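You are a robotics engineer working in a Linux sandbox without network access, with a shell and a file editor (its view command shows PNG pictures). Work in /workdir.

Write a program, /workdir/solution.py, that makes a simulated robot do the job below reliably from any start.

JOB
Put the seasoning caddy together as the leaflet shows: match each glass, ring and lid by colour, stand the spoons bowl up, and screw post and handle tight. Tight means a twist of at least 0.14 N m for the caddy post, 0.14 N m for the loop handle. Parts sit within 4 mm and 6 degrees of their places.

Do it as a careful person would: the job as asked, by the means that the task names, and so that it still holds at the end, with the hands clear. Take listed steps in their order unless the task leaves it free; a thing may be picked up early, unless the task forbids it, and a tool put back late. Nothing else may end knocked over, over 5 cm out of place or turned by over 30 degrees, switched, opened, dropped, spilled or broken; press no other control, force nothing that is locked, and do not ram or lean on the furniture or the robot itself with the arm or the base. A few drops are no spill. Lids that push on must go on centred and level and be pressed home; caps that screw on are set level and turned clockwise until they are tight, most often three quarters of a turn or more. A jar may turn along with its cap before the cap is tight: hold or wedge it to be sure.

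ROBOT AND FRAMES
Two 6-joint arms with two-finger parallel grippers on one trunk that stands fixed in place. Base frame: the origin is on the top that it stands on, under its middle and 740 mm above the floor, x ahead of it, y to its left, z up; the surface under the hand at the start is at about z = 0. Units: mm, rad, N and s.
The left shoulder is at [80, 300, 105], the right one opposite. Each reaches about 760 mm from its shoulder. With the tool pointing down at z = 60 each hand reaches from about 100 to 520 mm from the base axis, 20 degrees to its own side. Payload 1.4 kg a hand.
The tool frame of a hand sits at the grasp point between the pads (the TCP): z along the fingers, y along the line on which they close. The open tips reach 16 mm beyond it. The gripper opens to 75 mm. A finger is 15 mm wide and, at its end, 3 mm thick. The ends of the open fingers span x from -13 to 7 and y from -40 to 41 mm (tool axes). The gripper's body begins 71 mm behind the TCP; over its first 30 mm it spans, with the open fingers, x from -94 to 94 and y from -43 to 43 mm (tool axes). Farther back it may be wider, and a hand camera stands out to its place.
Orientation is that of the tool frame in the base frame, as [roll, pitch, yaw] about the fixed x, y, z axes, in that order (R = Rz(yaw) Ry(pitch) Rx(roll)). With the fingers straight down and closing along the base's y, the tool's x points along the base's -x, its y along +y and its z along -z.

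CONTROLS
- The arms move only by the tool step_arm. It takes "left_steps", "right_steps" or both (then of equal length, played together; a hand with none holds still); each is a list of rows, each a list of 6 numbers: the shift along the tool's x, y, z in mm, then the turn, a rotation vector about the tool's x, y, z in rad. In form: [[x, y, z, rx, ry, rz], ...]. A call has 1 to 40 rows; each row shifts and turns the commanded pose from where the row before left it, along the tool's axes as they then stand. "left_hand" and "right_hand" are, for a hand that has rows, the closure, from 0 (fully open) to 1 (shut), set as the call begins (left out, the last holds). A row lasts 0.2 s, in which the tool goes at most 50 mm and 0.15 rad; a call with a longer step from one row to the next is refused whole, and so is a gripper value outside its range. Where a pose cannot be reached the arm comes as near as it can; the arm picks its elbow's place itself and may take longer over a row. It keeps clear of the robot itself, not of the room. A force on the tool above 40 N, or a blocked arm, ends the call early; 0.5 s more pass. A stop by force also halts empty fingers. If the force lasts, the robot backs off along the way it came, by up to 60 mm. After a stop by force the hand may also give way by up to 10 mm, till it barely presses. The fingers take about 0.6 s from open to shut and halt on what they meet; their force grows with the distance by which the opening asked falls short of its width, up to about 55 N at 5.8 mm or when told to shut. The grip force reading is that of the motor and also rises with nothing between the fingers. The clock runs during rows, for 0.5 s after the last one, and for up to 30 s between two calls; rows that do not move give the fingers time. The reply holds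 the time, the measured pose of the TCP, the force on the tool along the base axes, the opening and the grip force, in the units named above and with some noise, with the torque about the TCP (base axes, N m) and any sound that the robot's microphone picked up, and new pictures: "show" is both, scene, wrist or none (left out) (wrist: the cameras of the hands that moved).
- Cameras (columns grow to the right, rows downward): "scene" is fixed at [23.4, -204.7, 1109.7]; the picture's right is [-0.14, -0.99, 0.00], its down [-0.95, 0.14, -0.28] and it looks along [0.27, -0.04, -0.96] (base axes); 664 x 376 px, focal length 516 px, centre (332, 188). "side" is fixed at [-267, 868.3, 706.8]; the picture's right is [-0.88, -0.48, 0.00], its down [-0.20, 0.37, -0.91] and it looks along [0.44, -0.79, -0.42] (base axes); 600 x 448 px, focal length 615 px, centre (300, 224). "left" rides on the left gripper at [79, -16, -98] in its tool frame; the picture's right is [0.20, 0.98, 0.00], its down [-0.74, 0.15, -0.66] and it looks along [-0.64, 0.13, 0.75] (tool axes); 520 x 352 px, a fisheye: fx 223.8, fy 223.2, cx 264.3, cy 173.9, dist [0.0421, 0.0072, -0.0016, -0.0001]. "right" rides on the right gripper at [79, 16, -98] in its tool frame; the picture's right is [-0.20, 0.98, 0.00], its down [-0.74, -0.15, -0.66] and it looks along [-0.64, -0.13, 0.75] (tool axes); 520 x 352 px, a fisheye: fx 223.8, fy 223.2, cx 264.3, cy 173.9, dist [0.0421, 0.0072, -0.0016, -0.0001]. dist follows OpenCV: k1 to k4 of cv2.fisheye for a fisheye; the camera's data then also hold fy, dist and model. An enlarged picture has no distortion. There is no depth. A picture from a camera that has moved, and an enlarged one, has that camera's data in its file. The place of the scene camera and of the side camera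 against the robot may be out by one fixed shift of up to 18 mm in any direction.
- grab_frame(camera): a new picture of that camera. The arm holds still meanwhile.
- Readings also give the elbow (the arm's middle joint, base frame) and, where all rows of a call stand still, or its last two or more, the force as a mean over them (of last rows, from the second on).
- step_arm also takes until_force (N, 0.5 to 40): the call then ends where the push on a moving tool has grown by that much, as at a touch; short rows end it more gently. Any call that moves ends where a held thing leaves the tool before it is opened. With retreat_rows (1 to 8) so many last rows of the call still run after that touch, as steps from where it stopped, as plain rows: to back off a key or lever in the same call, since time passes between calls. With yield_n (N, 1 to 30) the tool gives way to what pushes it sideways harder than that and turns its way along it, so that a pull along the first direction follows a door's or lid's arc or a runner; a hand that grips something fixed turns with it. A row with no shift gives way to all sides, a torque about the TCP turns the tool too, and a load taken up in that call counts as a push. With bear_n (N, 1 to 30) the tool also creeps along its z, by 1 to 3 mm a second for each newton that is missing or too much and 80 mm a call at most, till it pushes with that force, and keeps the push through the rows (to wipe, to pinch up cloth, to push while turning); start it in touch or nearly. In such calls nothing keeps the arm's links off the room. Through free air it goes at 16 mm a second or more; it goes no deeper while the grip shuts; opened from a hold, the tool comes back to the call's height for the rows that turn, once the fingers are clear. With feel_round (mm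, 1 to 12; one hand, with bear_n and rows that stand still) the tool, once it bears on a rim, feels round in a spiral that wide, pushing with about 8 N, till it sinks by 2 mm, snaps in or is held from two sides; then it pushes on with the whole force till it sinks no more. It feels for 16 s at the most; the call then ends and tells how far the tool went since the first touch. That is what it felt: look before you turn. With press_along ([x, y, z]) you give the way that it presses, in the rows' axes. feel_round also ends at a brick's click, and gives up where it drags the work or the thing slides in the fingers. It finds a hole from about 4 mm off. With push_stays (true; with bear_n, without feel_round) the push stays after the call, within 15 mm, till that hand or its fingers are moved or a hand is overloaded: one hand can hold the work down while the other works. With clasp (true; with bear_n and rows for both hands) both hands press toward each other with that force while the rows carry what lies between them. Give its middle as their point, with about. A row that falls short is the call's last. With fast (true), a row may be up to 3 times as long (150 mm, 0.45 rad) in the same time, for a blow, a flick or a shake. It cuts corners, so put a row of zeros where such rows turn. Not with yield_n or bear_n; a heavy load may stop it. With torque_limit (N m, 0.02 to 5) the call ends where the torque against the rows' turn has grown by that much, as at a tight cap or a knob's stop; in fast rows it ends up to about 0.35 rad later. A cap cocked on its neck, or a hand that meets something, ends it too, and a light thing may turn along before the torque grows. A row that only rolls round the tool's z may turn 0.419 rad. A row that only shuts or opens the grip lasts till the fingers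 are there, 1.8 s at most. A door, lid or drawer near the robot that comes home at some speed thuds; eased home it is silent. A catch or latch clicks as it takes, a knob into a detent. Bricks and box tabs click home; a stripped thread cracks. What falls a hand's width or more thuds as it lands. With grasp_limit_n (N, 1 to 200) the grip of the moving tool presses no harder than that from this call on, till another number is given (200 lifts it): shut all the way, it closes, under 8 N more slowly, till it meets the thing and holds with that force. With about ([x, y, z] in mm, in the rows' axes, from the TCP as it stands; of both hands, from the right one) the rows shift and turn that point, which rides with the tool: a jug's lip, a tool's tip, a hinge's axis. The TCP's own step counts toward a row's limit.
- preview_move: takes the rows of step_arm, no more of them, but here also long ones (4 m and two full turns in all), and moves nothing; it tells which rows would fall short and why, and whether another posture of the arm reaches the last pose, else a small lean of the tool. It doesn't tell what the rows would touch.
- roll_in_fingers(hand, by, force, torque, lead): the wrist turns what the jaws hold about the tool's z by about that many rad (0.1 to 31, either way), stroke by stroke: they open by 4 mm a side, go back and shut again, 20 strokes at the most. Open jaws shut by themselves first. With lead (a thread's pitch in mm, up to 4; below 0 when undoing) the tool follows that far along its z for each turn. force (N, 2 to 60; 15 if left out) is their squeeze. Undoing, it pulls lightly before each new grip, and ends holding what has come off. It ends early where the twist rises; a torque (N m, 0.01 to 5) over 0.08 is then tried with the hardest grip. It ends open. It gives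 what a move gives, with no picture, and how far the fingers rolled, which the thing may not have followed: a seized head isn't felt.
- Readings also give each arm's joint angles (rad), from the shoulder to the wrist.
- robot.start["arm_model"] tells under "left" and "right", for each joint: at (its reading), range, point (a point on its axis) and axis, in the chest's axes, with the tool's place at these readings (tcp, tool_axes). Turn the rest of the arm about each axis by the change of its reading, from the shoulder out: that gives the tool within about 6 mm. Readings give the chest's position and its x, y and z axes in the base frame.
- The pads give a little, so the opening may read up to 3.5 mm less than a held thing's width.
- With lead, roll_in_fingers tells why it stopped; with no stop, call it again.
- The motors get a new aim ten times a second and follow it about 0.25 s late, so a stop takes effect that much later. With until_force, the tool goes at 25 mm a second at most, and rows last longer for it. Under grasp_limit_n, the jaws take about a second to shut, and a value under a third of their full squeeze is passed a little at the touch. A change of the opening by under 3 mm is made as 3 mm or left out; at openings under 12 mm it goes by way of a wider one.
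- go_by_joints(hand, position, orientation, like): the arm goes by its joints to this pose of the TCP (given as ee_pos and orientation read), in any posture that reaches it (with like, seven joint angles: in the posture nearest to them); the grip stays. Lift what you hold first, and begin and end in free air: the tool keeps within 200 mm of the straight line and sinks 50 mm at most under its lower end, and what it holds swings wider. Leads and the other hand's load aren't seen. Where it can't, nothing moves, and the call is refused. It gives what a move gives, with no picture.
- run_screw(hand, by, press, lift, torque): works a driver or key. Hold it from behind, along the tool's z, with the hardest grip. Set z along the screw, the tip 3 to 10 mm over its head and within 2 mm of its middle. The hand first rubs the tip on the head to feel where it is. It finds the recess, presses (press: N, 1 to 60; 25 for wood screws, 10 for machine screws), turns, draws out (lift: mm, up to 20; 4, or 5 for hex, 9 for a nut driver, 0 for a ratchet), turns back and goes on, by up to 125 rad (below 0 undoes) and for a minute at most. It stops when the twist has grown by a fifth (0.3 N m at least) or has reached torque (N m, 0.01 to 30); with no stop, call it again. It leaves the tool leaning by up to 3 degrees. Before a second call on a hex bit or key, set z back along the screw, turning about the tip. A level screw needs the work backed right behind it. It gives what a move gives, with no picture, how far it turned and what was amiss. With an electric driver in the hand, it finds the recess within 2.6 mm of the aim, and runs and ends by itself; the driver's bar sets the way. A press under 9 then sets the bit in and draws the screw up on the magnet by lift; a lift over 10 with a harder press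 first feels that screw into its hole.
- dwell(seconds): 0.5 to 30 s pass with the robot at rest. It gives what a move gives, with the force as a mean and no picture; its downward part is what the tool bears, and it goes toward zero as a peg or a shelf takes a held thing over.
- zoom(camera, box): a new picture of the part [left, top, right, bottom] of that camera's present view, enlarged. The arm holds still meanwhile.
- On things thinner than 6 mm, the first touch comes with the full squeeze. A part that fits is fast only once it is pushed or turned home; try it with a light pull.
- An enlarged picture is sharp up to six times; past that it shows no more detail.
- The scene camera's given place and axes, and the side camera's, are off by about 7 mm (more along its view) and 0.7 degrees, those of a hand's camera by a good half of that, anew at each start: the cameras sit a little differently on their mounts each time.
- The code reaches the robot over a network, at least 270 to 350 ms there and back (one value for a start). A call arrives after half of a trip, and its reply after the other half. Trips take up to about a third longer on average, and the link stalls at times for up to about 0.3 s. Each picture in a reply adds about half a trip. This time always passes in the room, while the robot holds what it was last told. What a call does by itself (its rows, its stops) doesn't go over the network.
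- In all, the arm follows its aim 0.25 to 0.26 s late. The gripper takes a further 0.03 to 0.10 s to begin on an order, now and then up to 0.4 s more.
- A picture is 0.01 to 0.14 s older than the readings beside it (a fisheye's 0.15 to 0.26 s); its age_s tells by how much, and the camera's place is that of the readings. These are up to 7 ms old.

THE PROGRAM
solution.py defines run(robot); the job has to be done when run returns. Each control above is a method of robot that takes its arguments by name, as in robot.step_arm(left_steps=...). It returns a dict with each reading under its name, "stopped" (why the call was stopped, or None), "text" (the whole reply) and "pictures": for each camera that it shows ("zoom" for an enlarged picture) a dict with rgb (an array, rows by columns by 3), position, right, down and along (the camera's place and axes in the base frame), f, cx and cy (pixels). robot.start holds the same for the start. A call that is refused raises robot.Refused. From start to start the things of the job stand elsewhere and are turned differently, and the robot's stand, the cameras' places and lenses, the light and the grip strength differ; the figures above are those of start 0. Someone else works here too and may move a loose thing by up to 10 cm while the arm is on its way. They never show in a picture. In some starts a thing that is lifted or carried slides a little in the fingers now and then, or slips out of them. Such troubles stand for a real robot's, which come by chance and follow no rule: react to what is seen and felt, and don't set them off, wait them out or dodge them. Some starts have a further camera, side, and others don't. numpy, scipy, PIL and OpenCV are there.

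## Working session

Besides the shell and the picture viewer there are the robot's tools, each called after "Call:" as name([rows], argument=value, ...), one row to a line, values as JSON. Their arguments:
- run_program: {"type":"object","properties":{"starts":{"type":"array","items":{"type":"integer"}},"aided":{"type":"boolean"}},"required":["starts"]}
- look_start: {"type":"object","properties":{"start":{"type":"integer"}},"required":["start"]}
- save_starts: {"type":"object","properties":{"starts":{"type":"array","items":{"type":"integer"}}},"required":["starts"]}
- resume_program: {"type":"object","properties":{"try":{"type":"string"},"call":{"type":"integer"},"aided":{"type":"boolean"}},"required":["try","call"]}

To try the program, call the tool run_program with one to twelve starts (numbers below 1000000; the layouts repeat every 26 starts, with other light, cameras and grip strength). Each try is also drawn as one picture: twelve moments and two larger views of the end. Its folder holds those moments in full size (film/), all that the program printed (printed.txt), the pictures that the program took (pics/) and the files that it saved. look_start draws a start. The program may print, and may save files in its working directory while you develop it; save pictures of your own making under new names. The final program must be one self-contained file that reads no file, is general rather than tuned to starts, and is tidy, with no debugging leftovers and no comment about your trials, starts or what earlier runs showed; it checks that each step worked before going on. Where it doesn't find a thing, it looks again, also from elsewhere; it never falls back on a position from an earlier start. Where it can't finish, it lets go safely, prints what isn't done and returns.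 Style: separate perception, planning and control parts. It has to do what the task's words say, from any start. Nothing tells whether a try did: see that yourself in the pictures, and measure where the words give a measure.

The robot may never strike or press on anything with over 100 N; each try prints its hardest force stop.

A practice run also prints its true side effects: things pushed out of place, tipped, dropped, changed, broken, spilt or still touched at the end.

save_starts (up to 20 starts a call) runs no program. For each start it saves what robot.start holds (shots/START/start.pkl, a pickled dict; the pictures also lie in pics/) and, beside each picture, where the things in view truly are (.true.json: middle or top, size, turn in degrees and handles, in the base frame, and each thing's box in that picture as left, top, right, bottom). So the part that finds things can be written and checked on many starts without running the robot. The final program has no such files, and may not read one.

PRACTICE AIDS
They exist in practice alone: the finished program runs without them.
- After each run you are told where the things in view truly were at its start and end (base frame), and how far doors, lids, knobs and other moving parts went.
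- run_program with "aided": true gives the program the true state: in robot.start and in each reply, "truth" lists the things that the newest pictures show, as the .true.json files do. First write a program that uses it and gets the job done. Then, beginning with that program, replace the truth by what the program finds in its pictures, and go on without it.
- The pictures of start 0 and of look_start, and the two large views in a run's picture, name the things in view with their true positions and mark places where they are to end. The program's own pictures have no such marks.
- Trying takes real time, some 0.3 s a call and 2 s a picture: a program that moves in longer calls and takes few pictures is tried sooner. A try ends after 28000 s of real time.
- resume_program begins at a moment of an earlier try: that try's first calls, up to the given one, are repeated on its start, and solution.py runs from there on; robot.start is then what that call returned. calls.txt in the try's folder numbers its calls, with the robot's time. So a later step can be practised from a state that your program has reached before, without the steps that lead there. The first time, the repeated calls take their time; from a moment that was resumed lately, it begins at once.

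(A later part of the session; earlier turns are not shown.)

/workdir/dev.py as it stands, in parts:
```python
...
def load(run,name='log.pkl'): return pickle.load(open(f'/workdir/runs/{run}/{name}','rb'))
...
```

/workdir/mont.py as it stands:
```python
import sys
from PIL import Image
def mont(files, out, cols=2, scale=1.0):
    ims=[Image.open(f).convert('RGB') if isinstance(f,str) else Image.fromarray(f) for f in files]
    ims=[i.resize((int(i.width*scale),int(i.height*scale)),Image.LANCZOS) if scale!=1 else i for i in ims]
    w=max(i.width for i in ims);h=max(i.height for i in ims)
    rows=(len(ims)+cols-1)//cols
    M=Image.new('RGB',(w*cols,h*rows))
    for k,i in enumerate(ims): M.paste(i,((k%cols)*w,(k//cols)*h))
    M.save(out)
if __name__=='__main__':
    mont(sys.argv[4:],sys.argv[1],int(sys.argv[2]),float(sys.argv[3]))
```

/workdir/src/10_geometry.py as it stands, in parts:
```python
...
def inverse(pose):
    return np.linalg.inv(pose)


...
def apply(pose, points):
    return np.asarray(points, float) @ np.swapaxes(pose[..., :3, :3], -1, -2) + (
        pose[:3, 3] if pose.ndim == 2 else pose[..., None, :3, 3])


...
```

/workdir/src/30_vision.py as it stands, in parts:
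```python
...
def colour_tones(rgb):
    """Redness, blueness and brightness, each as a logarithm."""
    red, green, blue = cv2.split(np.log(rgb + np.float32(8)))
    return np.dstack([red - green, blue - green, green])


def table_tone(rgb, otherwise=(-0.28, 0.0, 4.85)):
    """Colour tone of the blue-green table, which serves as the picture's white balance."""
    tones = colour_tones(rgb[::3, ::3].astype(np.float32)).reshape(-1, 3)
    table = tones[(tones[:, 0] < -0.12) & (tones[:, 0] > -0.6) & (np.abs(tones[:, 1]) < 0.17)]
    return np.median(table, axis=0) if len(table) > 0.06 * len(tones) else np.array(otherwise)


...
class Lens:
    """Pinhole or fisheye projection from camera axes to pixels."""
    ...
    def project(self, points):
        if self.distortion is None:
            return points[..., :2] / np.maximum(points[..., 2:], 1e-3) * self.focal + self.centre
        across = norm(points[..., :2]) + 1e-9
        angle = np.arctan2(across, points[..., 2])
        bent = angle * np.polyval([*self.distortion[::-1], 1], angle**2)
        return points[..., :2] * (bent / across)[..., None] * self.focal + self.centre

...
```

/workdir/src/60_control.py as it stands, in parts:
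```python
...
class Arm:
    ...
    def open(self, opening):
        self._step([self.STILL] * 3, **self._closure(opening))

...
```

Call:
run_program(starts=[0,1,2,3,5,8], aided=true)

```text
start 0: the program ran to its end; ended at 18 s after 9 calls; force stops 0; side effects: none; picture: runs/010_start0/film.png
truly, at the start (base frame, mm): caddy foot middle [305.0, -187.0, 40.0], turned -81.0 degrees; chilli flakes glass middle [455.0, -298.0, 38.0], turned -88.0 degrees; red lid middle [505.0, -460.0, 15.0], turned -60.0 degrees; seasoning spoon middle [267.0, -598.0, 63.0], turned -95.0 degrees; sugar glass middle [331.0, -341.0, 38.0], turned -76.0 degrees; white lid middle [386.0, -477.0, 15.0], turned -60.0 degrees; seasoning spoon middle [324.0, -624.0, 63.0], turned -111.0 degrees; fish sauce glass middle [144.0, -87.0, 38.0], turned -96.0 degrees; yellow lid middle [114.0, 22.0, 15.0], turned -107.0 degrees; seasoning spoon middle [381.0, -644.0, 63.0], turned -111.0 degrees; vinegar glass middle [228.0, -355.0, 38.0], turned -103.0 degrees; green lid middle [296.0, -481.0, 15.0], turned -80.0 degrees; seasoning spoon middle [437.0, -665.0, 63.0], turned -110.0 degrees; ring frame middle [405.0, 66.0, 26.0], turned -92.0 degrees; caddy post middle [419.0, 220.0, 44.0], turned -85.0 degrees; loop handle middle [513.0, 229.0, 51.0], turned -85.0 degrees
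truly, at the end (base frame, mm): caddy foot middle [305.0, -187.0, 40.0], turned -81.0 degrees; chilli flakes glass middle [455.0, -298.0, 38.0], turned -88.0 degrees; red lid middle [505.0, -460.0, 15.0], turned -60.0 degrees; seasoning spoon middle [267.0, -598.0, 63.0], turned -95.0 degrees; sugar glass middle [331.0, -341.0, 38.0], turned -76.0 degrees; white lid middle [386.0, -477.0, 15.0], turned -60.0 degrees; seasoning spoon middle [324.0, -624.0, 63.0], turned -111.0 degrees; fish sauce glass middle [144.0, -87.0, 38.0], turned -96.0 degrees; yellow lid middle [114.0, 22.0, 15.0], turned -107.0 degrees; seasoning spoon middle [381.0, -644.0, 63.0], turned -111.0 degrees; vinegar glass middle [228.0, -355.0, 38.0], turned -103.0 degrees; green lid middle [296.0, -481.0, 15.0], turned -80.0 degrees; seasoning spoon middle [437.0, -665.0, 63.0], turned -110.0 degrees; ring frame middle [405.0, 66.0, 26.0], turned -92.0 degrees; caddy post middle [419.0, 220.0, 44.0], turned -85.0 degrees; loop handle middle [513.0, 229.0, 51.0], turned -85.0 degrees
fingers 0.8560606060606061 [-1.94 -3.83 -0.89 -0.   -0.01 -0.  ]
fingers 0.8796992481203008 [-2.02  1.65  0.25 -0.01 -0.01  0.  ]
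   [9] search scene foot: ok q 0.85 d [-3.8  2.8 -4. ] [-1.2  0.   0. ] m3 slant 0.0 true [305.0, -187.0, 40.0] yaw -81.0 tilt 0 est-true [-11.04 -29.73  -0.  ]
   [9] search scene ring frame: ok q 0.87 d [-0.1  3.4  0.1] [-0.4  0.1 -2. ] m1 slant 0.0 true [405.0, 66.0, 26.0] yaw -92.0 tilt 0 est-true [ -9.79 -28.63   0.  ]
   [9] search scene spoon rack: ok q 0.94 d [  2.2  -5.  -10.3] [ 0.1  0.4 -0.8] m1 slant 0.0 
   [9] search scene stand: ok q 0.81 d [-4.7  2.5 -0.3] [-0.5 -0.5  4.7] m2 slant 0.0 
   [9] search scene leaflet: ok q 0.07 0.85 d [-33.5 -13.4  15.6] [-0.8  0.7  4.5] m6 slant 0.0 
   [9] search scene red lid: ok q 1.00 d [1.3 1.8 2. ] [0.  0.5 0. ] m1 slant 0.0 true [505.0, -460.0, 15.0] yaw -60.0 tilt 0 est-true [ -9.59 -31.21  -0.5 ]
   [9] search scene white lid: ok q 1.00 d [-0.1  2.2  5.4] [-0.1  0.6 -0. ] m1 slant 0.0 true [386.0, -477.0, 15.0] yaw -60.0 tilt 0 est-true [ -8.24 -30.25  -0.5 ]
   [9] search scene green lid: ok q 1.00 d [1.8 3.1 0.7] [ 0.5  0.3 -0. ] m1 slant 0.0 true [296.0, -481.0, 15.0] yaw -80.0 tilt 0 est-true [ -7.78 -29.78  -0.5 ]
   [9] search scene yellow lid: ok q 1.00 d [ 1.2 -0.3  0.4] [-0.1  0.1 -0. ] m0 slant 0.0 true [114.0, 22.0, 15.0] yaw -107.0 tilt 0 est-true [ -5.57 -28.16  -0.5 ]
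   [9] search scene red glass: ok q 0.84 d [-3.2  0.1 11.5] [-0.6 -0.3 -0. ] m1 slant 0.0 true [455.0, -298.0, 38.0] yaw -88.0 tilt 0 est-true [ -8.07 -27.72   0.01]
   [9] search scene white glass: ok q 0.87 d [-4.4  0.7 20.7] [-0.6 -0.2 -0. ] m3 slant 0.0 true [331.0, -341.0, 38.0] yaw -76.0 tilt 0 est-true [ -7.62 -24.95   0.02]
   [9] search scene green glass: ok q 0.75 d [-3.6 -1.3  3.2] [-0.4 -0.  -0. ] m3 slant 0.0 true [228.0, -355.0, 38.0] yaw -103.0 tilt 0 est-true [ -6.51 -23.78   0.  ]
   [9] search scene yellow glass: no candidates
real time 34

start 1: the program ran to its end; ended at 19 s after 11 calls; force stops 0; side effects: none; picture: runs/010_start1/film.png
truly, at the start (base frame, mm): caddy foot middle [256.0, -143.0, 40.0], turned -59.0 degrees; chilli flakes glass middle [396.0, -353.0, 38.0], turned -106.0 degrees; red lid middle [412.0, -450.0, 15.0], turned -78.0 degrees; seasoning spoon middle [283.0, -539.0, 63.0], turned -89.0 degrees; sugar glass middle [293.0, -324.0, 38.0], turned -79.0 degrees; white lid middle [286.0, -423.0, 15.0], turned -79.0 degrees; seasoning spoon middle [343.0, -538.0, 63.0], turned -89.0 degrees; fish sauce glass middle [121.0, 46.0, 38.0], turned -123.0 degrees; yellow lid middle [141.0, 183.0, 15.0], turned -93.0 degrees; seasoning spoon middle [403.0, -537.0, 63.0], turned -89.0 degrees; vinegar glass middle [185.0, -329.0, 38.0], turned -129.0 degrees; green lid middle [82.0, -435.0, 15.0], turned -122.0 degrees; seasoning spoon middle [463.0, -537.0, 63.0], turned -89.0 degrees; ring frame middle [351.0, 100.0, 26.0], turned -89.0 degrees; caddy post middle [305.0, 272.0, 44.0], turned -74.0 degrees; loop handle middle [397.0, 298.0, 51.0], turned -74.0 degrees
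truly, at the end (base frame, mm): caddy foot middle [256.0, -143.0, 40.0], turned -59.0 degrees; chilli flakes glass middle [396.0, -353.0, 38.0], turned -106.0 degrees; red lid middle [412.0, -450.0, 15.0], turned -78.0 degrees; seasoning spoon middle [283.0, -539.0, 63.0], turned -89.0 degrees; sugar glass middle [293.0, -324.0, 38.0], turned -79.0 degrees; white lid middle [286.0, -423.0, 15.0], turned -79.0 degrees; seasoning spoon middle [343.0, -538.0, 63.0], turned -89.0 degrees; fish sauce glass middle [121.0, 46.0, 38.0], turned -123.0 degrees; yellow lid middle [141.0, 183.0, 15.0], turned -93.0 degrees; seasoning spoon middle [403.0, -537.0, 63.0], turned -89.0 degrees; vinegar glass middle [185.0, -329.0, 38.0], turned -129.0 degrees; green lid middle [82.0, -435.0, 15.0], turned -122.0 degrees; seasoning spoon middle [463.0, -537.0, 63.0], turned -89.0 degrees; ring frame middle [351.0, 100.0, 26.0], turned -89.0 degrees; caddy post middle [305.0, 272.0, 44.0], turned -74.0 degrees; loop handle middle [397.0, 298.0, 51.0], turned -74.0 degrees
fingers 0.7967479674796748 [-4.22 -0.4  -4.15 -0.   -0.01  0.  ]
fingers 0.7708333333333334 [ 3.84 -2.62 -3.52  0.   -0.   -0.  ]
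   [11] search scene foot: ok q 0.86 d [-5.8  1.4  4.6] [ 0.2  0.2 -0. ] m1 slant 0.0 true [256.0, -143.0, 40.0] yaw -59.0 tilt 0 est-true [ 0.41 14.8   0.  ]
   [11] search scene ring frame: ok q 0.86 d [-2.5 -1.3 -1. ] [ 0.1 -0.1  1.5] m0 slant 0.0 true [351.0, 100.0, 26.0] yaw -89.0 tilt 0 est-true [-0.11 15.58 -0.  ]
   [11] search scene spoon rack: ok q 0.65 0.19 d [-11.2   0.8 -21.5] [-0.4  0.   1. ] m3 slant 0.0 
   [11] search scene stand: ok q 0.88 d [ 1.9 -3.7  5.9] [-0.5 -0.4 -3.8] m1 slant 0.0 
   [11] search scene leaflet: ok q 0.87 d [-7.1  8.8  8.1] [-0.   0.  -1.8] m1 slant 0.0 
   [11] search scene red lid: ok q 1.00 d [2.3 3.2 6.1] [-0. -0.  0.] m1 slant 0.0 true [412.0, -450.0, 15.0] yaw -78.0 tilt 0 est-true [ 1.43  1.23 -0.5 ]
   [11] search scene white lid: ok q 1.00 d [0.9 1.1 7.1] [ 0.  0. -0.] m0 slant 0.0 true [286.0, -423.0, 15.0] yaw -79.0 tilt 0 est-true [ 0.86  0.49 -0.5 ]
   [11] search scene green lid: ok q 1.00 d [0.3 1.2 1.4] [0. 0. 0.] m0 slant 0.0 true [82.0, -435.0, 15.0] yaw -122.0 tilt 0 est-true [ 1.11  0.38 -0.5 ]
   [11] search scene yellow lid: ok q 1.00 d [ 0.6  4.1 -2.2] [-0.7 -0.3  0. ] m2 slant 0.0 true [141.0, 183.0, 15.0] yaw -93.0 tilt 0 est-true [-1.9   1.89 -0.5 ]
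   [11] search scene red glass: ok q 0.69 0.29 d [ 0.2 -1.7  1.1] [-0.2  0.4  0. ] m1 slant 0.0 true [396.0, -353.0, 38.0] yaw -106.0 tilt 0 est-true [0.24 2.66 0.  ]
   [11] search scene white glass: ok q 0.16 0.18 0.65 d [-1.8  1.1  8.6] [ 0.7  1.2 -0. ] m59 slant 0.0 true [293.0, -324.0, 38.0] yaw -79.0 tilt 0 est-true [0.3 4.6 0. ]
   [11] search scene green glass: no candidates
   [11] search scene yellow glass: ok q 0.44 0.45 d [12.7 13.6 25.1] [-0.3 -0.1  0. ] m27 slant 0.0 true [121.0, 46.0, 38.0] yaw -123.0 tilt 0 est-true [ 26.07 114.79   0.01]
real time 38

start 2: the program ran to its end; ended at 18 s after 9 calls; force stops 0; side effects: none; picture: runs/010_start2/film.png
truly, at the start (base frame, mm): caddy foot middle [345.0, 16.0, 40.0], turned -105.0 degrees; chilli flakes glass middle [475.0, -143.0, 38.0], turned -95.0 degrees; red lid middle [461.0, -223.0, 15.0], turned -84.0 degrees; seasoning spoon middle [311.0, -325.0, 63.0], turned -87.0 degrees; sugar glass middle [356.0, -158.0, 38.0], turned -91.0 degrees; white lid middle [337.0, -235.0, 15.0], turned -85.0 degrees; seasoning spoon middle [371.0, -322.0, 63.0], turned -87.0 degrees; fish sauce glass middle [174.0, 260.0, 38.0], turned -69.0 degrees; yellow lid middle [150.0, 360.0, 15.0], turned -103.0 degrees; seasoning spoon middle [431.0, -319.0, 63.0], turned -87.0 degrees; vinegar glass middle [147.0, -105.0, 38.0], turned -124.0 degrees; green lid middle [226.0, -273.0, 15.0], turned -58.0 degrees; seasoning spoon middle [491.0, -316.0, 63.0], turned -87.0 degrees; ring frame middle [364.0, 227.0, 26.0], turned -91.0 degrees; caddy post middle [271.0, 461.0, 44.0], turned -50.0 degrees; loop handle middle [344.0, 522.0, 51.0], turned -50.0 degrees
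truly, at the end (base frame, mm): caddy foot middle [345.0, 16.0, 40.0], turned -105.0 degrees; chilli flakes glass middle [475.0, -143.0, 38.0], turned -95.0 degrees; red lid middle [461.0, -223.0, 15.0], turned -84.0 degrees; seasoning spoon middle [311.0, -325.0, 63.0], turned -87.0 degrees; sugar glass middle [356.0, -158.0, 38.0], turned -91.0 degrees; white lid middle [337.0, -235.0, 15.0], turned -85.0 degrees; seasoning spoon middle [371.0, -322.0, 63.0], turned -87.0 degrees; fish sauce glass middle [174.0, 260.0, 38.0], turned -69.0 degrees; yellow lid middle [150.0, 360.0, 15.0], turned -103.0 degrees; seasoning spoon middle [431.0, -319.0, 63.0], turned -87.0 degrees; vinegar glass middle [147.0, -105.0, 38.0], turned -124.0 degrees; green lid middle [226.0, -273.0, 15.0], turned -58.0 degrees; seasoning spoon middle [491.0, -316.0, 63.0], turned -87.0 degrees; ring frame middle [364.0, 227.0, 26.0], turned -91.0 degrees; caddy post middle [271.0, 461.0, 44.0], turned -50.0 degrees; loop handle middle [344.0, 522.0, 51.0], turned -50.0 degrees
fingers 0.7769784172661871 [ 1.25  0.01 -3.74 -0.   -0.01 -0.  ]
fingers 0.828125 [-3.79  1.34 -1.5  -0.   -0.01 -0.  ]
   [9] search scene foot: ok q 0.87 d [ 1.3  5.  10.8] [-0.  -0.1 -0. ] m1 slant 0.0 true [345.0, 16.0, 40.0] yaw -105.0 tilt 0 est-true [1.62 6.49 0.  ]
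   [9] search scene ring frame: ok q 0.86 d [-2.   4.3 12.2] [ 0.  -0.3 -0.8] m1 slant 0.0 true [364.0, 227.0, 26.0] yaw -91.0 tilt 0 est-true [-2.37  2.37  0.01]
   [9] search scene spoon rack: ok q 0.96 d [ -1.9  -5.6 -15. ] [-0.   0.2  2.6] m2 slant 0.0 
   [9] search scene stand: ok q 0.97 d [  5.8 -13.    8.3] [-0.2 -0.5  9.5] m6 slant 0.0 
   [9] search scene leaflet: ok q 0.79 d [-10.    6.   18.4] [-0.8  0.6  0.4] m3 slant 0.0 
   [9] search scene red lid: ok q 1.00 d [1.2 4.9 6.6] [-0.2  0.1 -0. ] m1 slant 0.0 true [461.0, -223.0, 15.0] yaw -84.0 tilt 0 est-true [-5.69 -6.87 -0.5 ]
   [9] search scene white lid: ok q 1.00 d [-1.4  2.8  7. ] [-0.2 -0.2  0. ] m0 slant 0.0 true [337.0, -235.0, 15.0] yaw -85.0 tilt 0 est-true [-6.89 -5.3  -0.5 ]
   [9] search scene green lid: ok q 1.00 d [1.7 4.8 4.2] [ 0.5  0.5 -0. ] m2 slant 0.0 true [226.0, -273.0, 15.0] yaw -58.0 tilt 0 est-true [-5.68 -6.21 -0.5 ]
   [9] search scene yellow lid: ok q 0.58 0.60 0.60 d [-26.8  -6.5   1.5] [ 0. -0.  0.] m30 slant 0.0 true [150.0, 360.0, 15.0] yaw -103.0 tilt 0 est-true [-3.59 -3.39 -0.5 ]
   [9] search scene red glass: ok q 0.84 d [-6.6  1.5 17.7] [-1.  -0.3 -0. ] m6 slant 0.0 true [475.0, -143.0, 38.0] yaw -95.0 tilt 0 est-true [-6.43  0.18  0.01]
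   [9] search scene white glass: ok q 0.18 0.81 d [-5.5  3.8 20.7] [-0.8 -0.4  0. ] m4 slant 0.0 true [356.0, -158.0, 38.0] yaw -91.0 tilt 0 est-true [-4.55  4.26  0.02]
   [9] search scene green glass: ok q 0.22 0.75 d [-3.1  2.1 14.3] [-0.2 -0.2  0. ] m1 slant 0.0 true [147.0, -105.0, 38.0] yaw -124.0 tilt 0 est-true [-1.65  6.92  0.01]
   [9] search scene yellow glass: NO q 0.12 d [ 1.6 14.  15.4] [-0.2  0.2  0. ] m12 slant 0.0 true [174.0, 260.0, 38.0] yaw -69.0 tilt 0 est-true [-174. -260.    0.]
real time 48

start 3: the program ran to its end; ended at 18 s after 9 calls; force stops 0; side effects: none; picture: runs/010_start3/film.png
truly, at the start (base frame, mm): caddy foot middle [385.0, 2.0, 40.0], turned -104.0 degrees; chilli flakes glass middle [439.0, -155.0, 38.0], turned -110.0 degrees; red lid middle [454.0, -249.0, 15.0], turned -111.0 degrees; seasoning spoon middle [308.0, -436.0, 63.0], turned -76.0 degrees; sugar glass middle [345.0, -175.0, 38.0], turned -104.0 degrees; white lid middle [353.0, -262.0, 15.0], turned -71.0 degrees; seasoning spoon middle [367.0, -421.0, 63.0], turned -76.0 degrees; fish sauce glass middle [134.0, 101.0, 38.0], turned -73.0 degrees; yellow lid middle [214.0, 248.0, 15.0], turned -82.0 degrees; seasoning spoon middle [425.0, -407.0, 63.0], turned -76.0 degrees; vinegar glass middle [247.0, -156.0, 38.0], turned -106.0 degrees; green lid middle [183.0, -258.0, 15.0], turned -92.0 degrees; seasoning spoon middle [483.0, -392.0, 63.0], turned -76.0 degrees; ring frame middle [400.0, 219.0, 26.0], turned -84.0 degrees; caddy post middle [375.0, 396.0, 44.0], turned -63.0 degrees; loop handle middle [459.0, 439.0, 51.0], turned -63.0 degrees
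truly, at the end (base frame, mm): caddy foot middle [385.0, 2.0, 40.0], turned -104.0 degrees; chilli flakes glass middle [439.0, -155.0, 38.0], turned -110.0 degrees; red lid middle [454.0, -249.0, 15.0], turned -111.0 degrees; seasoning spoon middle [308.0, -436.0, 63.0], turned -76.0 degrees; sugar glass middle [345.0, -175.0, 38.0], turned -104.0 degrees; white lid middle [353.0, -262.0, 15.0], turned -71.0 degrees; seasoning spoon middle [367.0, -421.0, 63.0], turned -76.0 degrees; fish sauce glass middle [134.0, 101.0, 38.0], turned -73.0 degrees; yellow lid middle [214.0, 248.0, 15.0], turned -82.0 degrees; seasoning spoon middle [425.0, -407.0, 63.0], turned -76.0 degrees; vinegar glass middle [247.0, -156.0, 38.0], turned -106.0 degrees; green lid middle [183.0, -258.0, 15.0], turned -92.0 degrees; seasoning spoon middle [483.0, -392.0, 63.0], turned -76.0 degrees; ring frame middle [400.0, 219.0, 26.0], turned -84.0 degrees; caddy post middle [375.0, 396.0, 44.0], turned -63.0 degrees; loop handle middle [459.0, 439.0, 51.0], turned -63.0 degrees
fingers 0.8321167883211679 [-0.77  5.1  -3.23 -0.   -0.01 -0.  ]
fingers 0.8561643835616438 [ 3.34 -1.61 -1.27  0.01 -0.01 -0.  ]
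   [9] search scene foot: ok q 0.86 d [ 8.2  1.4 -6.7] [-0.1 -0.4 -0. ] m1 slant 0.0 true [385.0, 2.0, 40.0] yaw -104.0 tilt 0 est-true [15.88 -6.57 -0.  ]
   [9] search scene ring frame: ok q 0.91 d [-2.9 -1.2  7.5] [-0.2 -0.2  6.5] m2 slant 0.0 true [400.0, 219.0, 26.0] yaw -84.0 tilt 0 est-true [ 13.26 -10.43   0.  ]
   [9] search scene spoon rack: ok q 0.88 d [ -4.    5.  -15.9] [0.2 0.3 3.9] m2 slant 0.0 
   [9] search scene stand: ok q 0.86 d [-8.4 -0.   6.5] [-0.9 -1.5  7. ] m8 slant 0.0 
   [9] search scene leaflet: ok q 0.81 d [-50.5  43.4  12.3] [  0.2  -0.8 -20.8] m22 slant 0.0 
   [9] search scene red lid: ok q 1.00 d [1.3 1.1 2.8] [-0.1  0.2  0. ] m0 slant 0.0 true [454.0, -249.0, 15.0] yaw -111.0 tilt 0 est-true [ 16.94 -14.78  -0.5 ]
   [9] search scene white lid: ok q 1.00 d [1.2 0.5 4.3] [0.1 0.3 0. ] m0 slant 0.0 true [353.0, -262.0, 15.0] yaw -71.0 tilt 0 est-true [ 17.   -15.03  -0.5 ]
   [9] search scene green lid: ok q 0.69 0.69 0.69 0.69 d [-2.7  0.4  5.6] [-0.1  0.  -0. ] m0 slant 0.0 true [183.0, -258.0, 15.0] yaw -92.0 tilt 0 est-true [ 16.21 -14.32  -0.5 ]
   [9] search scene yellow lid: ok q 1.00 d [1.6 1.3 2.6] [-0.7  0.2 -0. ] m2 slant 0.0 true [214.0, 248.0, 15.0] yaw -82.0 tilt 0 est-true [ 17.55 -11.16  -0.5 ]
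   [9] search scene red glass: ok q 0.81 d [-9.4 -4.  20.7] [ 0.1 -0.6 -0. ] m3 slant 0.0 true [439.0, -155.0, 38.0] yaw -110.0 tilt 0 est-true [ 17.01 -10.95   0.01]
   [9] search scene white glass: ok q 0.79 d [-6.5 -5.6 24.2] [-0.2 -0.7 -0. ] m3 slant 0.0 true [345.0, -175.0, 38.0] yaw -104.0 tilt 0 est-true [17.91 -9.2   0.01]
   [9] search scene green glass: ok q 0.60 d [-1.8  0.6  7.2] [ 0.1 -0.2 -0. ] m0 slant 0.0 true [247.0, -156.0, 38.0] yaw -106.0 tilt 0 est-true [17.34 -8.69  0.  ]
   [9] search scene yellow glass: ok q 0.72 d [-1.6 -3.7 14.5] [ 0.5 -0.1  0. ] m1 slant 0.0 true [134.0, 101.0, 38.0] yaw -73.0 tilt 0 est-true [ 18.05 -10.74   0.  ]
real time 46

start 5: the program ran to its end; ended at 18 s after 9 calls; force stops 0; side effects: none; picture: runs/010_start5/film.png
truly, at the start (base frame, mm): caddy foot middle [326.0, -123.0, 40.0], turned -114.0 degrees; chilli flakes glass middle [409.0, -309.0, 38.0], turned -102.0 degrees; red lid middle [447.0, -427.0, 15.0], turned -59.0 degrees; seasoning spoon middle [159.0, -478.0, 63.0], turned -119.0 degrees; sugar glass middle [318.0, -291.0, 38.0], turned -88.0 degrees; white lid middle [343.0, -395.0, 15.0], turned -89.0 degrees; seasoning spoon middle [212.0, -507.0, 63.0], turned -119.0 degrees; fish sauce glass middle [244.0, 54.0, 38.0], turned -59.0 degrees; yellow lid middle [127.0, 108.0, 15.0], turned -60.0 degrees; seasoning spoon middle [264.0, -537.0, 63.0], turned -119.0 degrees; vinegar glass middle [242.0, -296.0, 38.0], turned -91.0 degrees; green lid middle [221.0, -378.0, 15.0], turned -125.0 degrees; seasoning spoon middle [317.0, -566.0, 63.0], turned -119.0 degrees; ring frame middle [406.0, 136.0, 26.0], turned -91.0 degrees; caddy post middle [371.0, 280.0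, 44.0], turned -89.0 degrees; loop handle middle [466.0, 281.0, 51.0], turned -89.0 degrees
truly, at the end (base frame, mm): caddy foot middle [326.0, -123.0, 40.0], turned -114.0 degrees; chilli flakes glass middle [409.0, -309.0, 38.0], turned -102.0 degrees; red lid middle [447.0, -427.0, 15.0], turned -59.0 degrees; seasoning spoon middle [159.0, -478.0, 63.0], turned -119.0 degrees; sugar glass middle [318.0, -291.0, 38.0], turned -88.0 degrees; white lid middle [343.0, -395.0, 15.0], turned -89.0 degrees; seasoning spoon middle [212.0, -507.0, 63.0], turned -119.0 degrees; fish sauce glass middle [244.0, 54.0, 38.0], turned -59.0 degrees; yellow lid middle [127.0, 108.0, 15.0], turned -60.0 degrees; seasoning spoon middle [264.0, -537.0, 63.0], turned -119.0 degrees; vinegar glass middle [242.0, -296.0, 38.0], turned -91.0 degrees; green lid middle [221.0, -378.0, 15.0], turned -125.0 degrees; seasoning spoon middle [317.0, -566.0, 63.0], turned -119.0 degrees; ring frame middle [406.0, 136.0, 26.0], turned -91.0 degrees; caddy post middle [371.0, 280.0, 44.0], turned -89.0 degrees; loop handle middle [466.0, 281.0, 51.0], turned -89.0 degrees
fingers 0.8873239436619719 [ 2.14 -1.55 -1.84 -0.01 -0.01  0.01]
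fingers 0.8188405797101449 [ 0.21 -0.05 -6.68  0.   -0.01 -0.  ]
   [9] search scene foot: ok q 0.80 0.18 0.17 0.82 d [ 18.2 -52.7   4.4] [-0.2  0.6 -0. ] m46 slant 0.0 true [326.0, -123.0, 40.0] yaw -114.0 tilt 0 est-true [-22.18   9.34   0.  ]
   [9] search scene ring frame: ok q 0.89 d [ 1.  -8.8 15.9] [ 0.5  0.3 -1.3] m1 slant 0.0 true [406.0, 136.0, 26.0] yaw -91.0 tilt 0 est-true [-21.81  -0.14   0.  ]
   [9] search scene spoon rack: ok q 0.98 d [ -8.5   1.6 -32. ] [0.3 0.1 1. ] m3 slant 0.0 
   [9] search scene stand: ok q 0.97 d [  5.1 -19.7  31.7] [-1.   0.5  0.4] m5 slant 0.0 
   [9] search scene leaflet: ok q 0.99 d [-1.8  7.7 12.5] [-0.4  1.3 -0.2] m5 slant 0.0 
   [9] search scene red lid: ok q 1.00 d [-0.1 -1.1  8.2] [-0. -0. -0.] m0 slant 0.0 true [447.0, -427.0, 15.0] yaw -59.0 tilt 0 est-true [-28.58 -20.75  -0.5 ]
   [9] search scene white lid: ok q 1.00 d [ 0.8 -0.4  6.1] [-0. -0. -0.] m0 slant 0.0 true [343.0, -395.0, 15.0] yaw -89.0 tilt 0 est-true [-29.25 -19.87  -0.5 ]
   [9] search scene green lid: ok q 1.00 d [2.9 0.5 5.5] [-0.2 -0.1  0. ] m0 slant 0.0 true [221.0, -378.0, 15.0] yaw -125.0 tilt 0 est-true [-31.58 -19.31  -0.5 ]
   [9] search scene yellow lid: ok q 1.00 d [1.3 0.  1.8] [-0.4  0.1 -0. ] m0 slant 0.0 true [127.0, 108.0, 15.0] yaw -60.0 tilt 0 est-true [-31.24 -15.31  -0.5 ]
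   [9] search scene red glass: ok q 0.65 d [ -7.3   8.8 -48.7] [ 0.4  0.1 -0. ] m8 slant 0.0 true [409.0, -309.0, 38.0] yaw -102.0 tilt 0 est-true [-27.79 -20.16  -0.01]
   [9] search scene white glass: NO q 0.35 0.19 0.23 d [-10.9  -1.8   4.5] [0.  0.5 0. ] m5 slant 0.0 true [318.0, -291.0, 38.0] yaw -88.0 tilt 0 est-true [-318.  291.    0.]
   [9] search scene green glass: ok q 0.62 0.59 d [-15.6   7.1  28.1] [-0.1 -0.3 -0. ] m23 slant 0.0 true [242.0, -296.0, 38.0] yaw -91.0 tilt 0 est-true [ -36.54 -108.02    0.01]
   [9] search scene yellow glass: ok q 0.44 0.73 d [0.8 1.  4.2] [-0.3  0.6 -0. ] m1 slant 0.0 true [244.0, 54.0, 38.0] yaw -59.0 tilt 0 est-true [-24.9  -17.92   0.  ]
real time 51

start 8: the program ran to its end; ended at 18 s after 9 calls; force stops 0; side effects: none; picture: runs/010_start8/film.png
truly, at the start (base frame, mm): caddy foot middle [364.0, -128.0, 40.0], turned -76.0 degrees; chilli flakes glass middle [402.0, -293.0, 38.0], turned -87.0 degrees; red lid middle [447.0, -387.0, 15.0], turned -101.0 degrees; seasoning spoon middle [249.0, -496.0, 63.0], turned -108.0 degrees; sugar glass middle [329.0, -300.0, 38.0], turned -90.0 degrees; white lid middle [360.0, -403.0, 15.0], turned -100.0 degrees; seasoning spoon middle [306.0, -514.0, 63.0], turned -108.0 degrees; fish sauce glass middle [169.0, 39.0, 38.0], turned -52.0 degrees; yellow lid middle [200.0, 192.0, 15.0], turned -89.0 degrees; seasoning spoon middle [363.0, -533.0, 63.0], turned -108.0 degrees; vinegar glass middle [166.0, -219.0, 38.0], turned -87.0 degrees; green lid middle [183.0, -331.0, 15.0], turned -84.0 degrees; seasoning spoon middle [420.0, -552.0, 63.0], turned -108.0 degrees; ring frame middle [376.0, 115.0, 26.0], turned -93.0 degrees; caddy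 post middle [381.0, 304.0, 44.0], turned -105.0 degrees; loop handle middle [472.0, 279.0, 51.0], turned -105.0 degrees
truly, at the end (base frame, mm): caddy foot middle [364.0, -128.0, 40.0], turned -76.0 degrees; chilli flakes glass middle [402.0, -293.0, 38.0], turned -87.0 degrees; red lid middle [447.0, -387.0, 15.0], turned -101.0 degrees; seasoning spoon middle [249.0, -496.0, 63.0], turned -108.0 degrees; sugar glass middle [329.0, -300.0, 38.0], turned -90.0 degrees; white lid middle [360.0, -403.0, 15.0], turned -100.0 degrees; seasoning spoon middle [306.0, -514.0, 63.0], turned -108.0 degrees; fish sauce glass middle [169.0, 39.0, 38.0], turned -52.0 degrees; yellow lid middle [200.0, 192.0, 15.0], turned -89.0 degrees; seasoning spoon middle [363.0, -533.0, 63.0], turned -108.0 degrees; vinegar glass middle [166.0, -219.0, 38.0], turned -87.0 degrees; green lid middle [183.0, -331.0, 15.0], turned -84.0 degrees; seasoning spoon middle [420.0, -552.0, 63.0], turned -108.0 degrees; ring frame middle [376.0, 115.0, 26.0], turned -93.0 degrees; caddy post middle [381.0, 304.0, 44.0], turned -105.0 degrees; loop handle middle [472.0, 279.0, 51.0], turned -105.0 degrees
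fingers 0.8156028368794326 [ 0.93  1.25  2.2  -0.   -0.01 -0.  ]
fingers 0.8571428571428571 [-3.11  1.92 -7.86  0.01 -0.01 -0.01]
   [9] search scene foot: ok q 0.85 d [ 6.5 -5.6 -5.2] [-0.3 -0.2 -0. ] m1 slant 0.0 true [364.0, -128.0, 40.0] yaw -76.0 tilt 0 est-true [ 11.35 -15.88  -0.  ]
   [9] search scene ring frame: ok q 0.89 d [-8.3 -5.8  9.3] [ 0.2 -0.3 -3.6] m2 slant 0.0 true [376.0, 115.0, 26.0] yaw -93.0 tilt 0 est-true [ 10.99 -19.89   0.01]
   [9] search scene spoon rack: ok q 0.94 d [  1.  -11.3 -15.1] [0.2 0.6 1. ] m2 slant 0.0 
   [9] search scene stand: ok q 0.95 d [-11.9  -2.7   7.8] [-0.6 -0.5  4.4] m3 slant 0.0 
   [9] search scene leaflet: ok q 0.75 d [-26.1   7.4  16.9] [-0.4  0.5 -0.5] m3 slant 0.0 
   [9] search scene red lid: ok q 1.00 d [0.  4.  4.8] [ 0.5  0.3 -0. ] m1 slant 0.0 true [447.0, -387.0, 15.0] yaw -101.0 tilt 0 est-true [  6.94 -26.6   -0.5 ]
   [9] search scene white lid: ok q 1.00 d [-1.2  4.5  5.3] [0.2 0.1 0. ] m1 slant 0.0 true [360.0, -403.0, 15.0] yaw -100.0 tilt 0 est-true [  7.1 -25.9  -0.5]
   [9] search scene green lid: ok q 1.00 d [ 2.  -0.4  0.2] [ 0.1  0.1 -0. ] m0 slant 0.0 true [183.0, -331.0, 15.0] yaw -84.0 tilt 0 est-true [  7.41 -24.38  -0.5 ]
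   [9] search scene yellow lid: ok q 1.00 d [-0.6  0.3 -0.6] [-0.5  0.2 -0. ] m0 slant 0.0 true [200.0, 192.0, 15.0] yaw -89.0 tilt 0 est-true [ 12.28 -22.86  -0.5 ]
   [9] search scene red glass: ok q 0.81 d [-0.7  5.2 13.5] [-0.4 -0.2 -0. ] m2 slant 0.0 true [402.0, -293.0, 38.0] yaw -87.0 tilt 0 est-true [  7.97 -22.31   0.01]
   [9] search scene white glass: ok q 0.26 0.86 d [-5.8  3.  19.7] [-0.4 -0.5 -0. ] m3 slant 0.0 true [329.0, -300.0, 38.0] yaw -90.0 tilt 0 est-true [  9.29 -18.27   0.02]
   [9] search scene green glass: ok q 0.71 d [-2.5 -2.1  0.6] [-0.1  0.1 -0. ] m1 slant 0.0 true [166.0, -219.0, 38.0] yaw -87.0 tilt 0 est-true [ 10.19 -17.77   0.  ]
   [9] search scene yellow glass: ok q 0.38 d [11.4 17.4 -3.4] [-0.2  0.3 -0. ] m17 slant 0.0 true [169.0, 39.0, 38.0] yaw -52.0 tilt 0 est-true [ 37.06 120.04  -0.  ]
real time 51
```

```bash
cd /workdir && cat > tmp/t4.py <<'E'
exec(open('dev.py').read())
ims=[]
for s in (0,1,2,3,5,8):
    m=load(f'010_start{s}','mosaic.pkl');cs=load(f'010_start{s}','cases.pkl');lens=Lens(**m['lens'])
    c=[c for c in cs if c['name']=='red lid'][0];t=[t for t in c['truth'] if t['name']=='red lid'][0]
    off=c['poses']['red lid'][:3,3]-t['centre'];off[2]=0
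    for n in ('chilli','sugar','vinegar','fish'):
        t=[t for t in c['truth'] if n in t['name']]
        if not t: ims.append(np.zeros((150,150,3),np.uint8));continue
        u=lens.project(apply(inverse(c['camera']),t[0]['centre']+off))
        ims.append(cv2.resize(cv2.getRectSubPix(m['rgb'],(110,110),tuple(map(float,u))),(150,150),interpolation=cv2.INTER_CUBIC))
mont(ims,'tmp/a.png',8)
E
python3 tmp/t4.py
```

```text
(no output)
```

View /workdir/tmp/a.png

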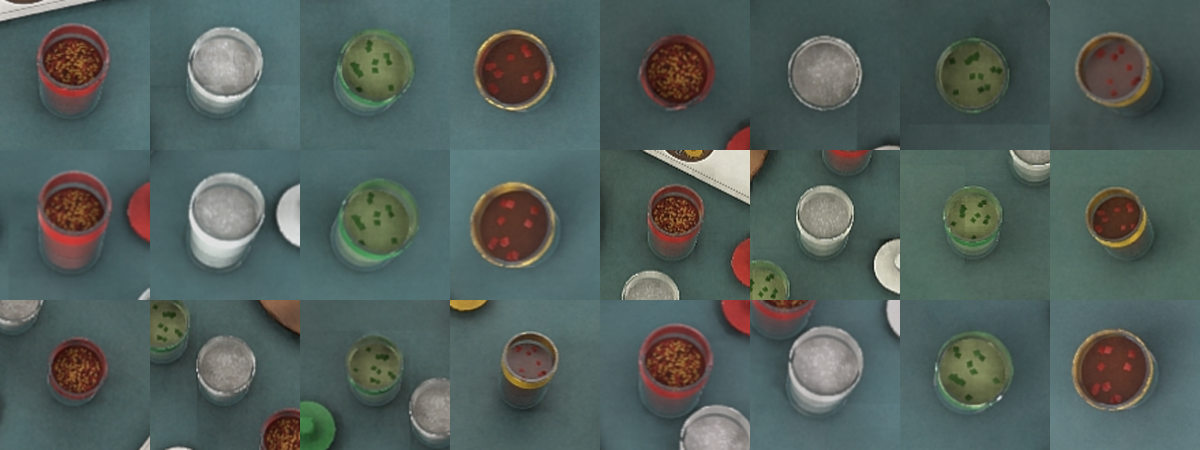

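```bash
cd /workdir && cat > tmp/t5.py <<'E'
exec(open('dev.py').read())
out={}
def add(n,rgb,table,u,r):
    p=cv2.getRectSubPix(cv2.GaussianBlur(rgb,(0,0),.8),(r,r),tuple(map(float,u))).astype(np.float32);t=(colour_tones(p)-table).reshape(-1,3)
    out.setdefault(n,[]).append(np.percentile(t,[20,50,80],axis=0).T.ravel())
for s in (0,1,2,3,5,8):
    m=load(f'010_start{s}','mosaic.pkl');cs=load(f'010_start{s}','cases.pkl');lens=Lens(**m['lens'])
    c=[c for c in cs if c['name']=='red lid'][0];t=[t for t in c['truth'] if t['name']=='red lid'][0]
    off=c['poses']['red lid'][:3,3]-t['centre'];off[2]=19
    for n in ('chilli','sugar','vinegar','fish'):
        t=[t for t in c['truth'] if n in t['name']]
        add(n,m['rgb'],m['table'],lens.project(apply(inverse(c['camera']),t[0]['centre']+off)),20)
for s in range(13):
  for cam in ('left','right','side'):
    f=f'shots/{s}/pics/000_{cam}'
    try: T=json.load(open(f+'.true.json'))['things']
    except: continue
    rgb=cv2.imread(f+'.png')[...,::-1].copy()
    for n in ('chilli','sugar','vinegar','fish'):
        t=[t for t in T if n in t['name'] and 'box' in t]
        if t and cam!='side':
            b=t[0]['box']
            if b[2]-b[0]>35 and b[3]-b[1]>35: add(n+' wrist',rgb,table_tone(rgb),((b[0]+b[2])/2,(b[1]+b[3])/2),10)
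for n in sorted(out): print(n);print(np.array(out[n])[:7])
E
python3 tmp/t5.py
```

```text
chilli
[[ 0.72  0.79  0.88 -0.55 -0.49 -0.43 -0.8  -0.62 -0.44]
 [ 0.67  0.75  0.84 -0.52 -0.46 -0.37 -0.65 -0.46 -0.28]
 [ 0.72  0.78  0.86 -0.52 -0.47 -0.4  -0.73 -0.53 -0.37]
 [ 0.7   0.78  0.89 -0.44 -0.38 -0.31 -0.77 -0.58 -0.38]
 [ 0.67  0.75  0.85 -0.48 -0.41 -0.34 -0.79 -0.57 -0.36]
 [ 0.67  0.74  0.83 -0.52 -0.45 -0.39 -0.71 -0.53 -0.36]]
chilli wrist
[[ 0.72  0.75  1.06 -0.09 -0.07 -0.05 -0.95 -0.67 -0.59]
 [ 0.7   0.8   0.9  -0.52 -0.48 -0.43 -0.76 -0.59 -0.41]
 [ 1.26  1.4   1.43 -0.1  -0.08 -0.07 -0.96 -0.94 -0.86]
 [ 0.49  0.68  1.2  -0.15 -0.09 -0.08 -0.69 -0.43 -0.21]
 [ 0.44  0.68  0.77 -0.46 -0.12 -0.07 -0.8  -0.41 -0.21]
 [ 0.68  0.76  0.87 -0.53 -0.47 -0.42 -0.66 -0.46 -0.27]
 [ 0.54  0.86  1.39 -0.18 -0.12 -0.1  -0.92 -0.59 -0.26]]
fish
[[ 0.74  0.76  0.83 -0.27 -0.24 -0.22 -0.83 -0.79 -0.76]
 [ 0.46  0.48  0.6  -0.06 -0.06 -0.05 -0.29 -0.22 -0.2 ]
 [ 0.71  0.73  0.81 -0.24 -0.22 -0.18 -0.68 -0.64 -0.61]
 [ 0.68  0.71  0.83 -0.25 -0.23 -0.19 -0.78 -0.73 -0.71]
 [ 0.38  0.4   0.45 -0.05 -0.04 -0.03 -0.24 -0.16 -0.13]
 [ 0.71  0.73  0.77 -0.24 -0.23 -0.2  -0.71 -0.68 -0.66]]
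fish wrist
[[-0.01  0.02  0.15 -0.22 -0.    0.01 -0.1  -0.08 -0.05]]
sugar
[[ 0.27  0.28  0.28 -0.04 -0.04 -0.03  0.33  0.38  0.44]
 [ 0.25  0.26  0.26 -0.04 -0.03 -0.02  0.33  0.38  0.42]
 [ 0.27  0.27  0.28 -0.04 -0.04 -0.03  0.35  0.39  0.42]
 [ 0.26  0.26  0.26 -0.02 -0.02 -0.01  0.28  0.32  0.35]
 [ 0.25  0.25  0.26 -0.04 -0.04 -0.03  0.24  0.28  0.31]
 [ 0.26  0.27  0.27 -0.04 -0.03 -0.03  0.31  0.37  0.4 ]]
sugar wrist
[[ 0.23  0.23  0.24 -0.05 -0.04 -0.04  0.27  0.31  0.34]
 [ 0.27  0.29  0.3  -0.05 -0.05 -0.04  0.34  0.38  0.4 ]
 [ 0.26  0.26  0.27 -0.04 -0.03 -0.03  0.1   0.2   0.36]
 [ 0.26  0.26  0.26 -0.03 -0.03 -0.03  0.44  0.45  0.47]
 [ 0.26  0.26  0.26 -0.05 -0.05 -0.04  0.42  0.44  0.46]
 [ 0.27  0.27  0.28 -0.05 -0.04 -0.04  0.39  0.43  0.47]
 [ 0.26  0.26  0.26 -0.03 -0.02 -0.02  0.4   0.42  0.44]]
vinegar
[[ 0.12  0.18  0.19 -0.45 -0.39 -0.38  0.01  0.08  0.12]
 [ 0.1   0.16  0.18 -0.43 -0.36 -0.35 -0.06  0.02  0.08]
 [ 0.08  0.15  0.16 -0.46 -0.39 -0.38 -0.04  0.07  0.11]
 [ 0.11  0.17  0.19 -0.43 -0.35 -0.34 -0.02  0.09  0.17]
 [ 0.11  0.17  0.18 -0.4  -0.34 -0.33 -0.11 -0.01  0.07]
 [ 0.14  0.18  0.18 -0.42 -0.39 -0.38  0.02  0.09  0.14]]
vinegar wrist
[[-0.21  0.13  0.15 -0.49 -0.32 -0.31 -0.12  0.11  0.18]
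 [ 0.23  0.23  0.23 -0.03 -0.03 -0.    0.06  0.09  0.48]
 [ 0.01  0.02  0.02 -0.02 -0.02 -0.01  0.07  0.08  0.08]
 [-0.    0.    0.13 -0.02  0.    0.01  0.01  0.04  0.12]
 [ 0.03  0.03  0.04 -0.02 -0.01 -0.01 -0.11 -0.11 -0.09]
 [-0.54 -0.52 -0.49 -0.62 -0.61 -0.6   0.07  0.09  0.11]]
```

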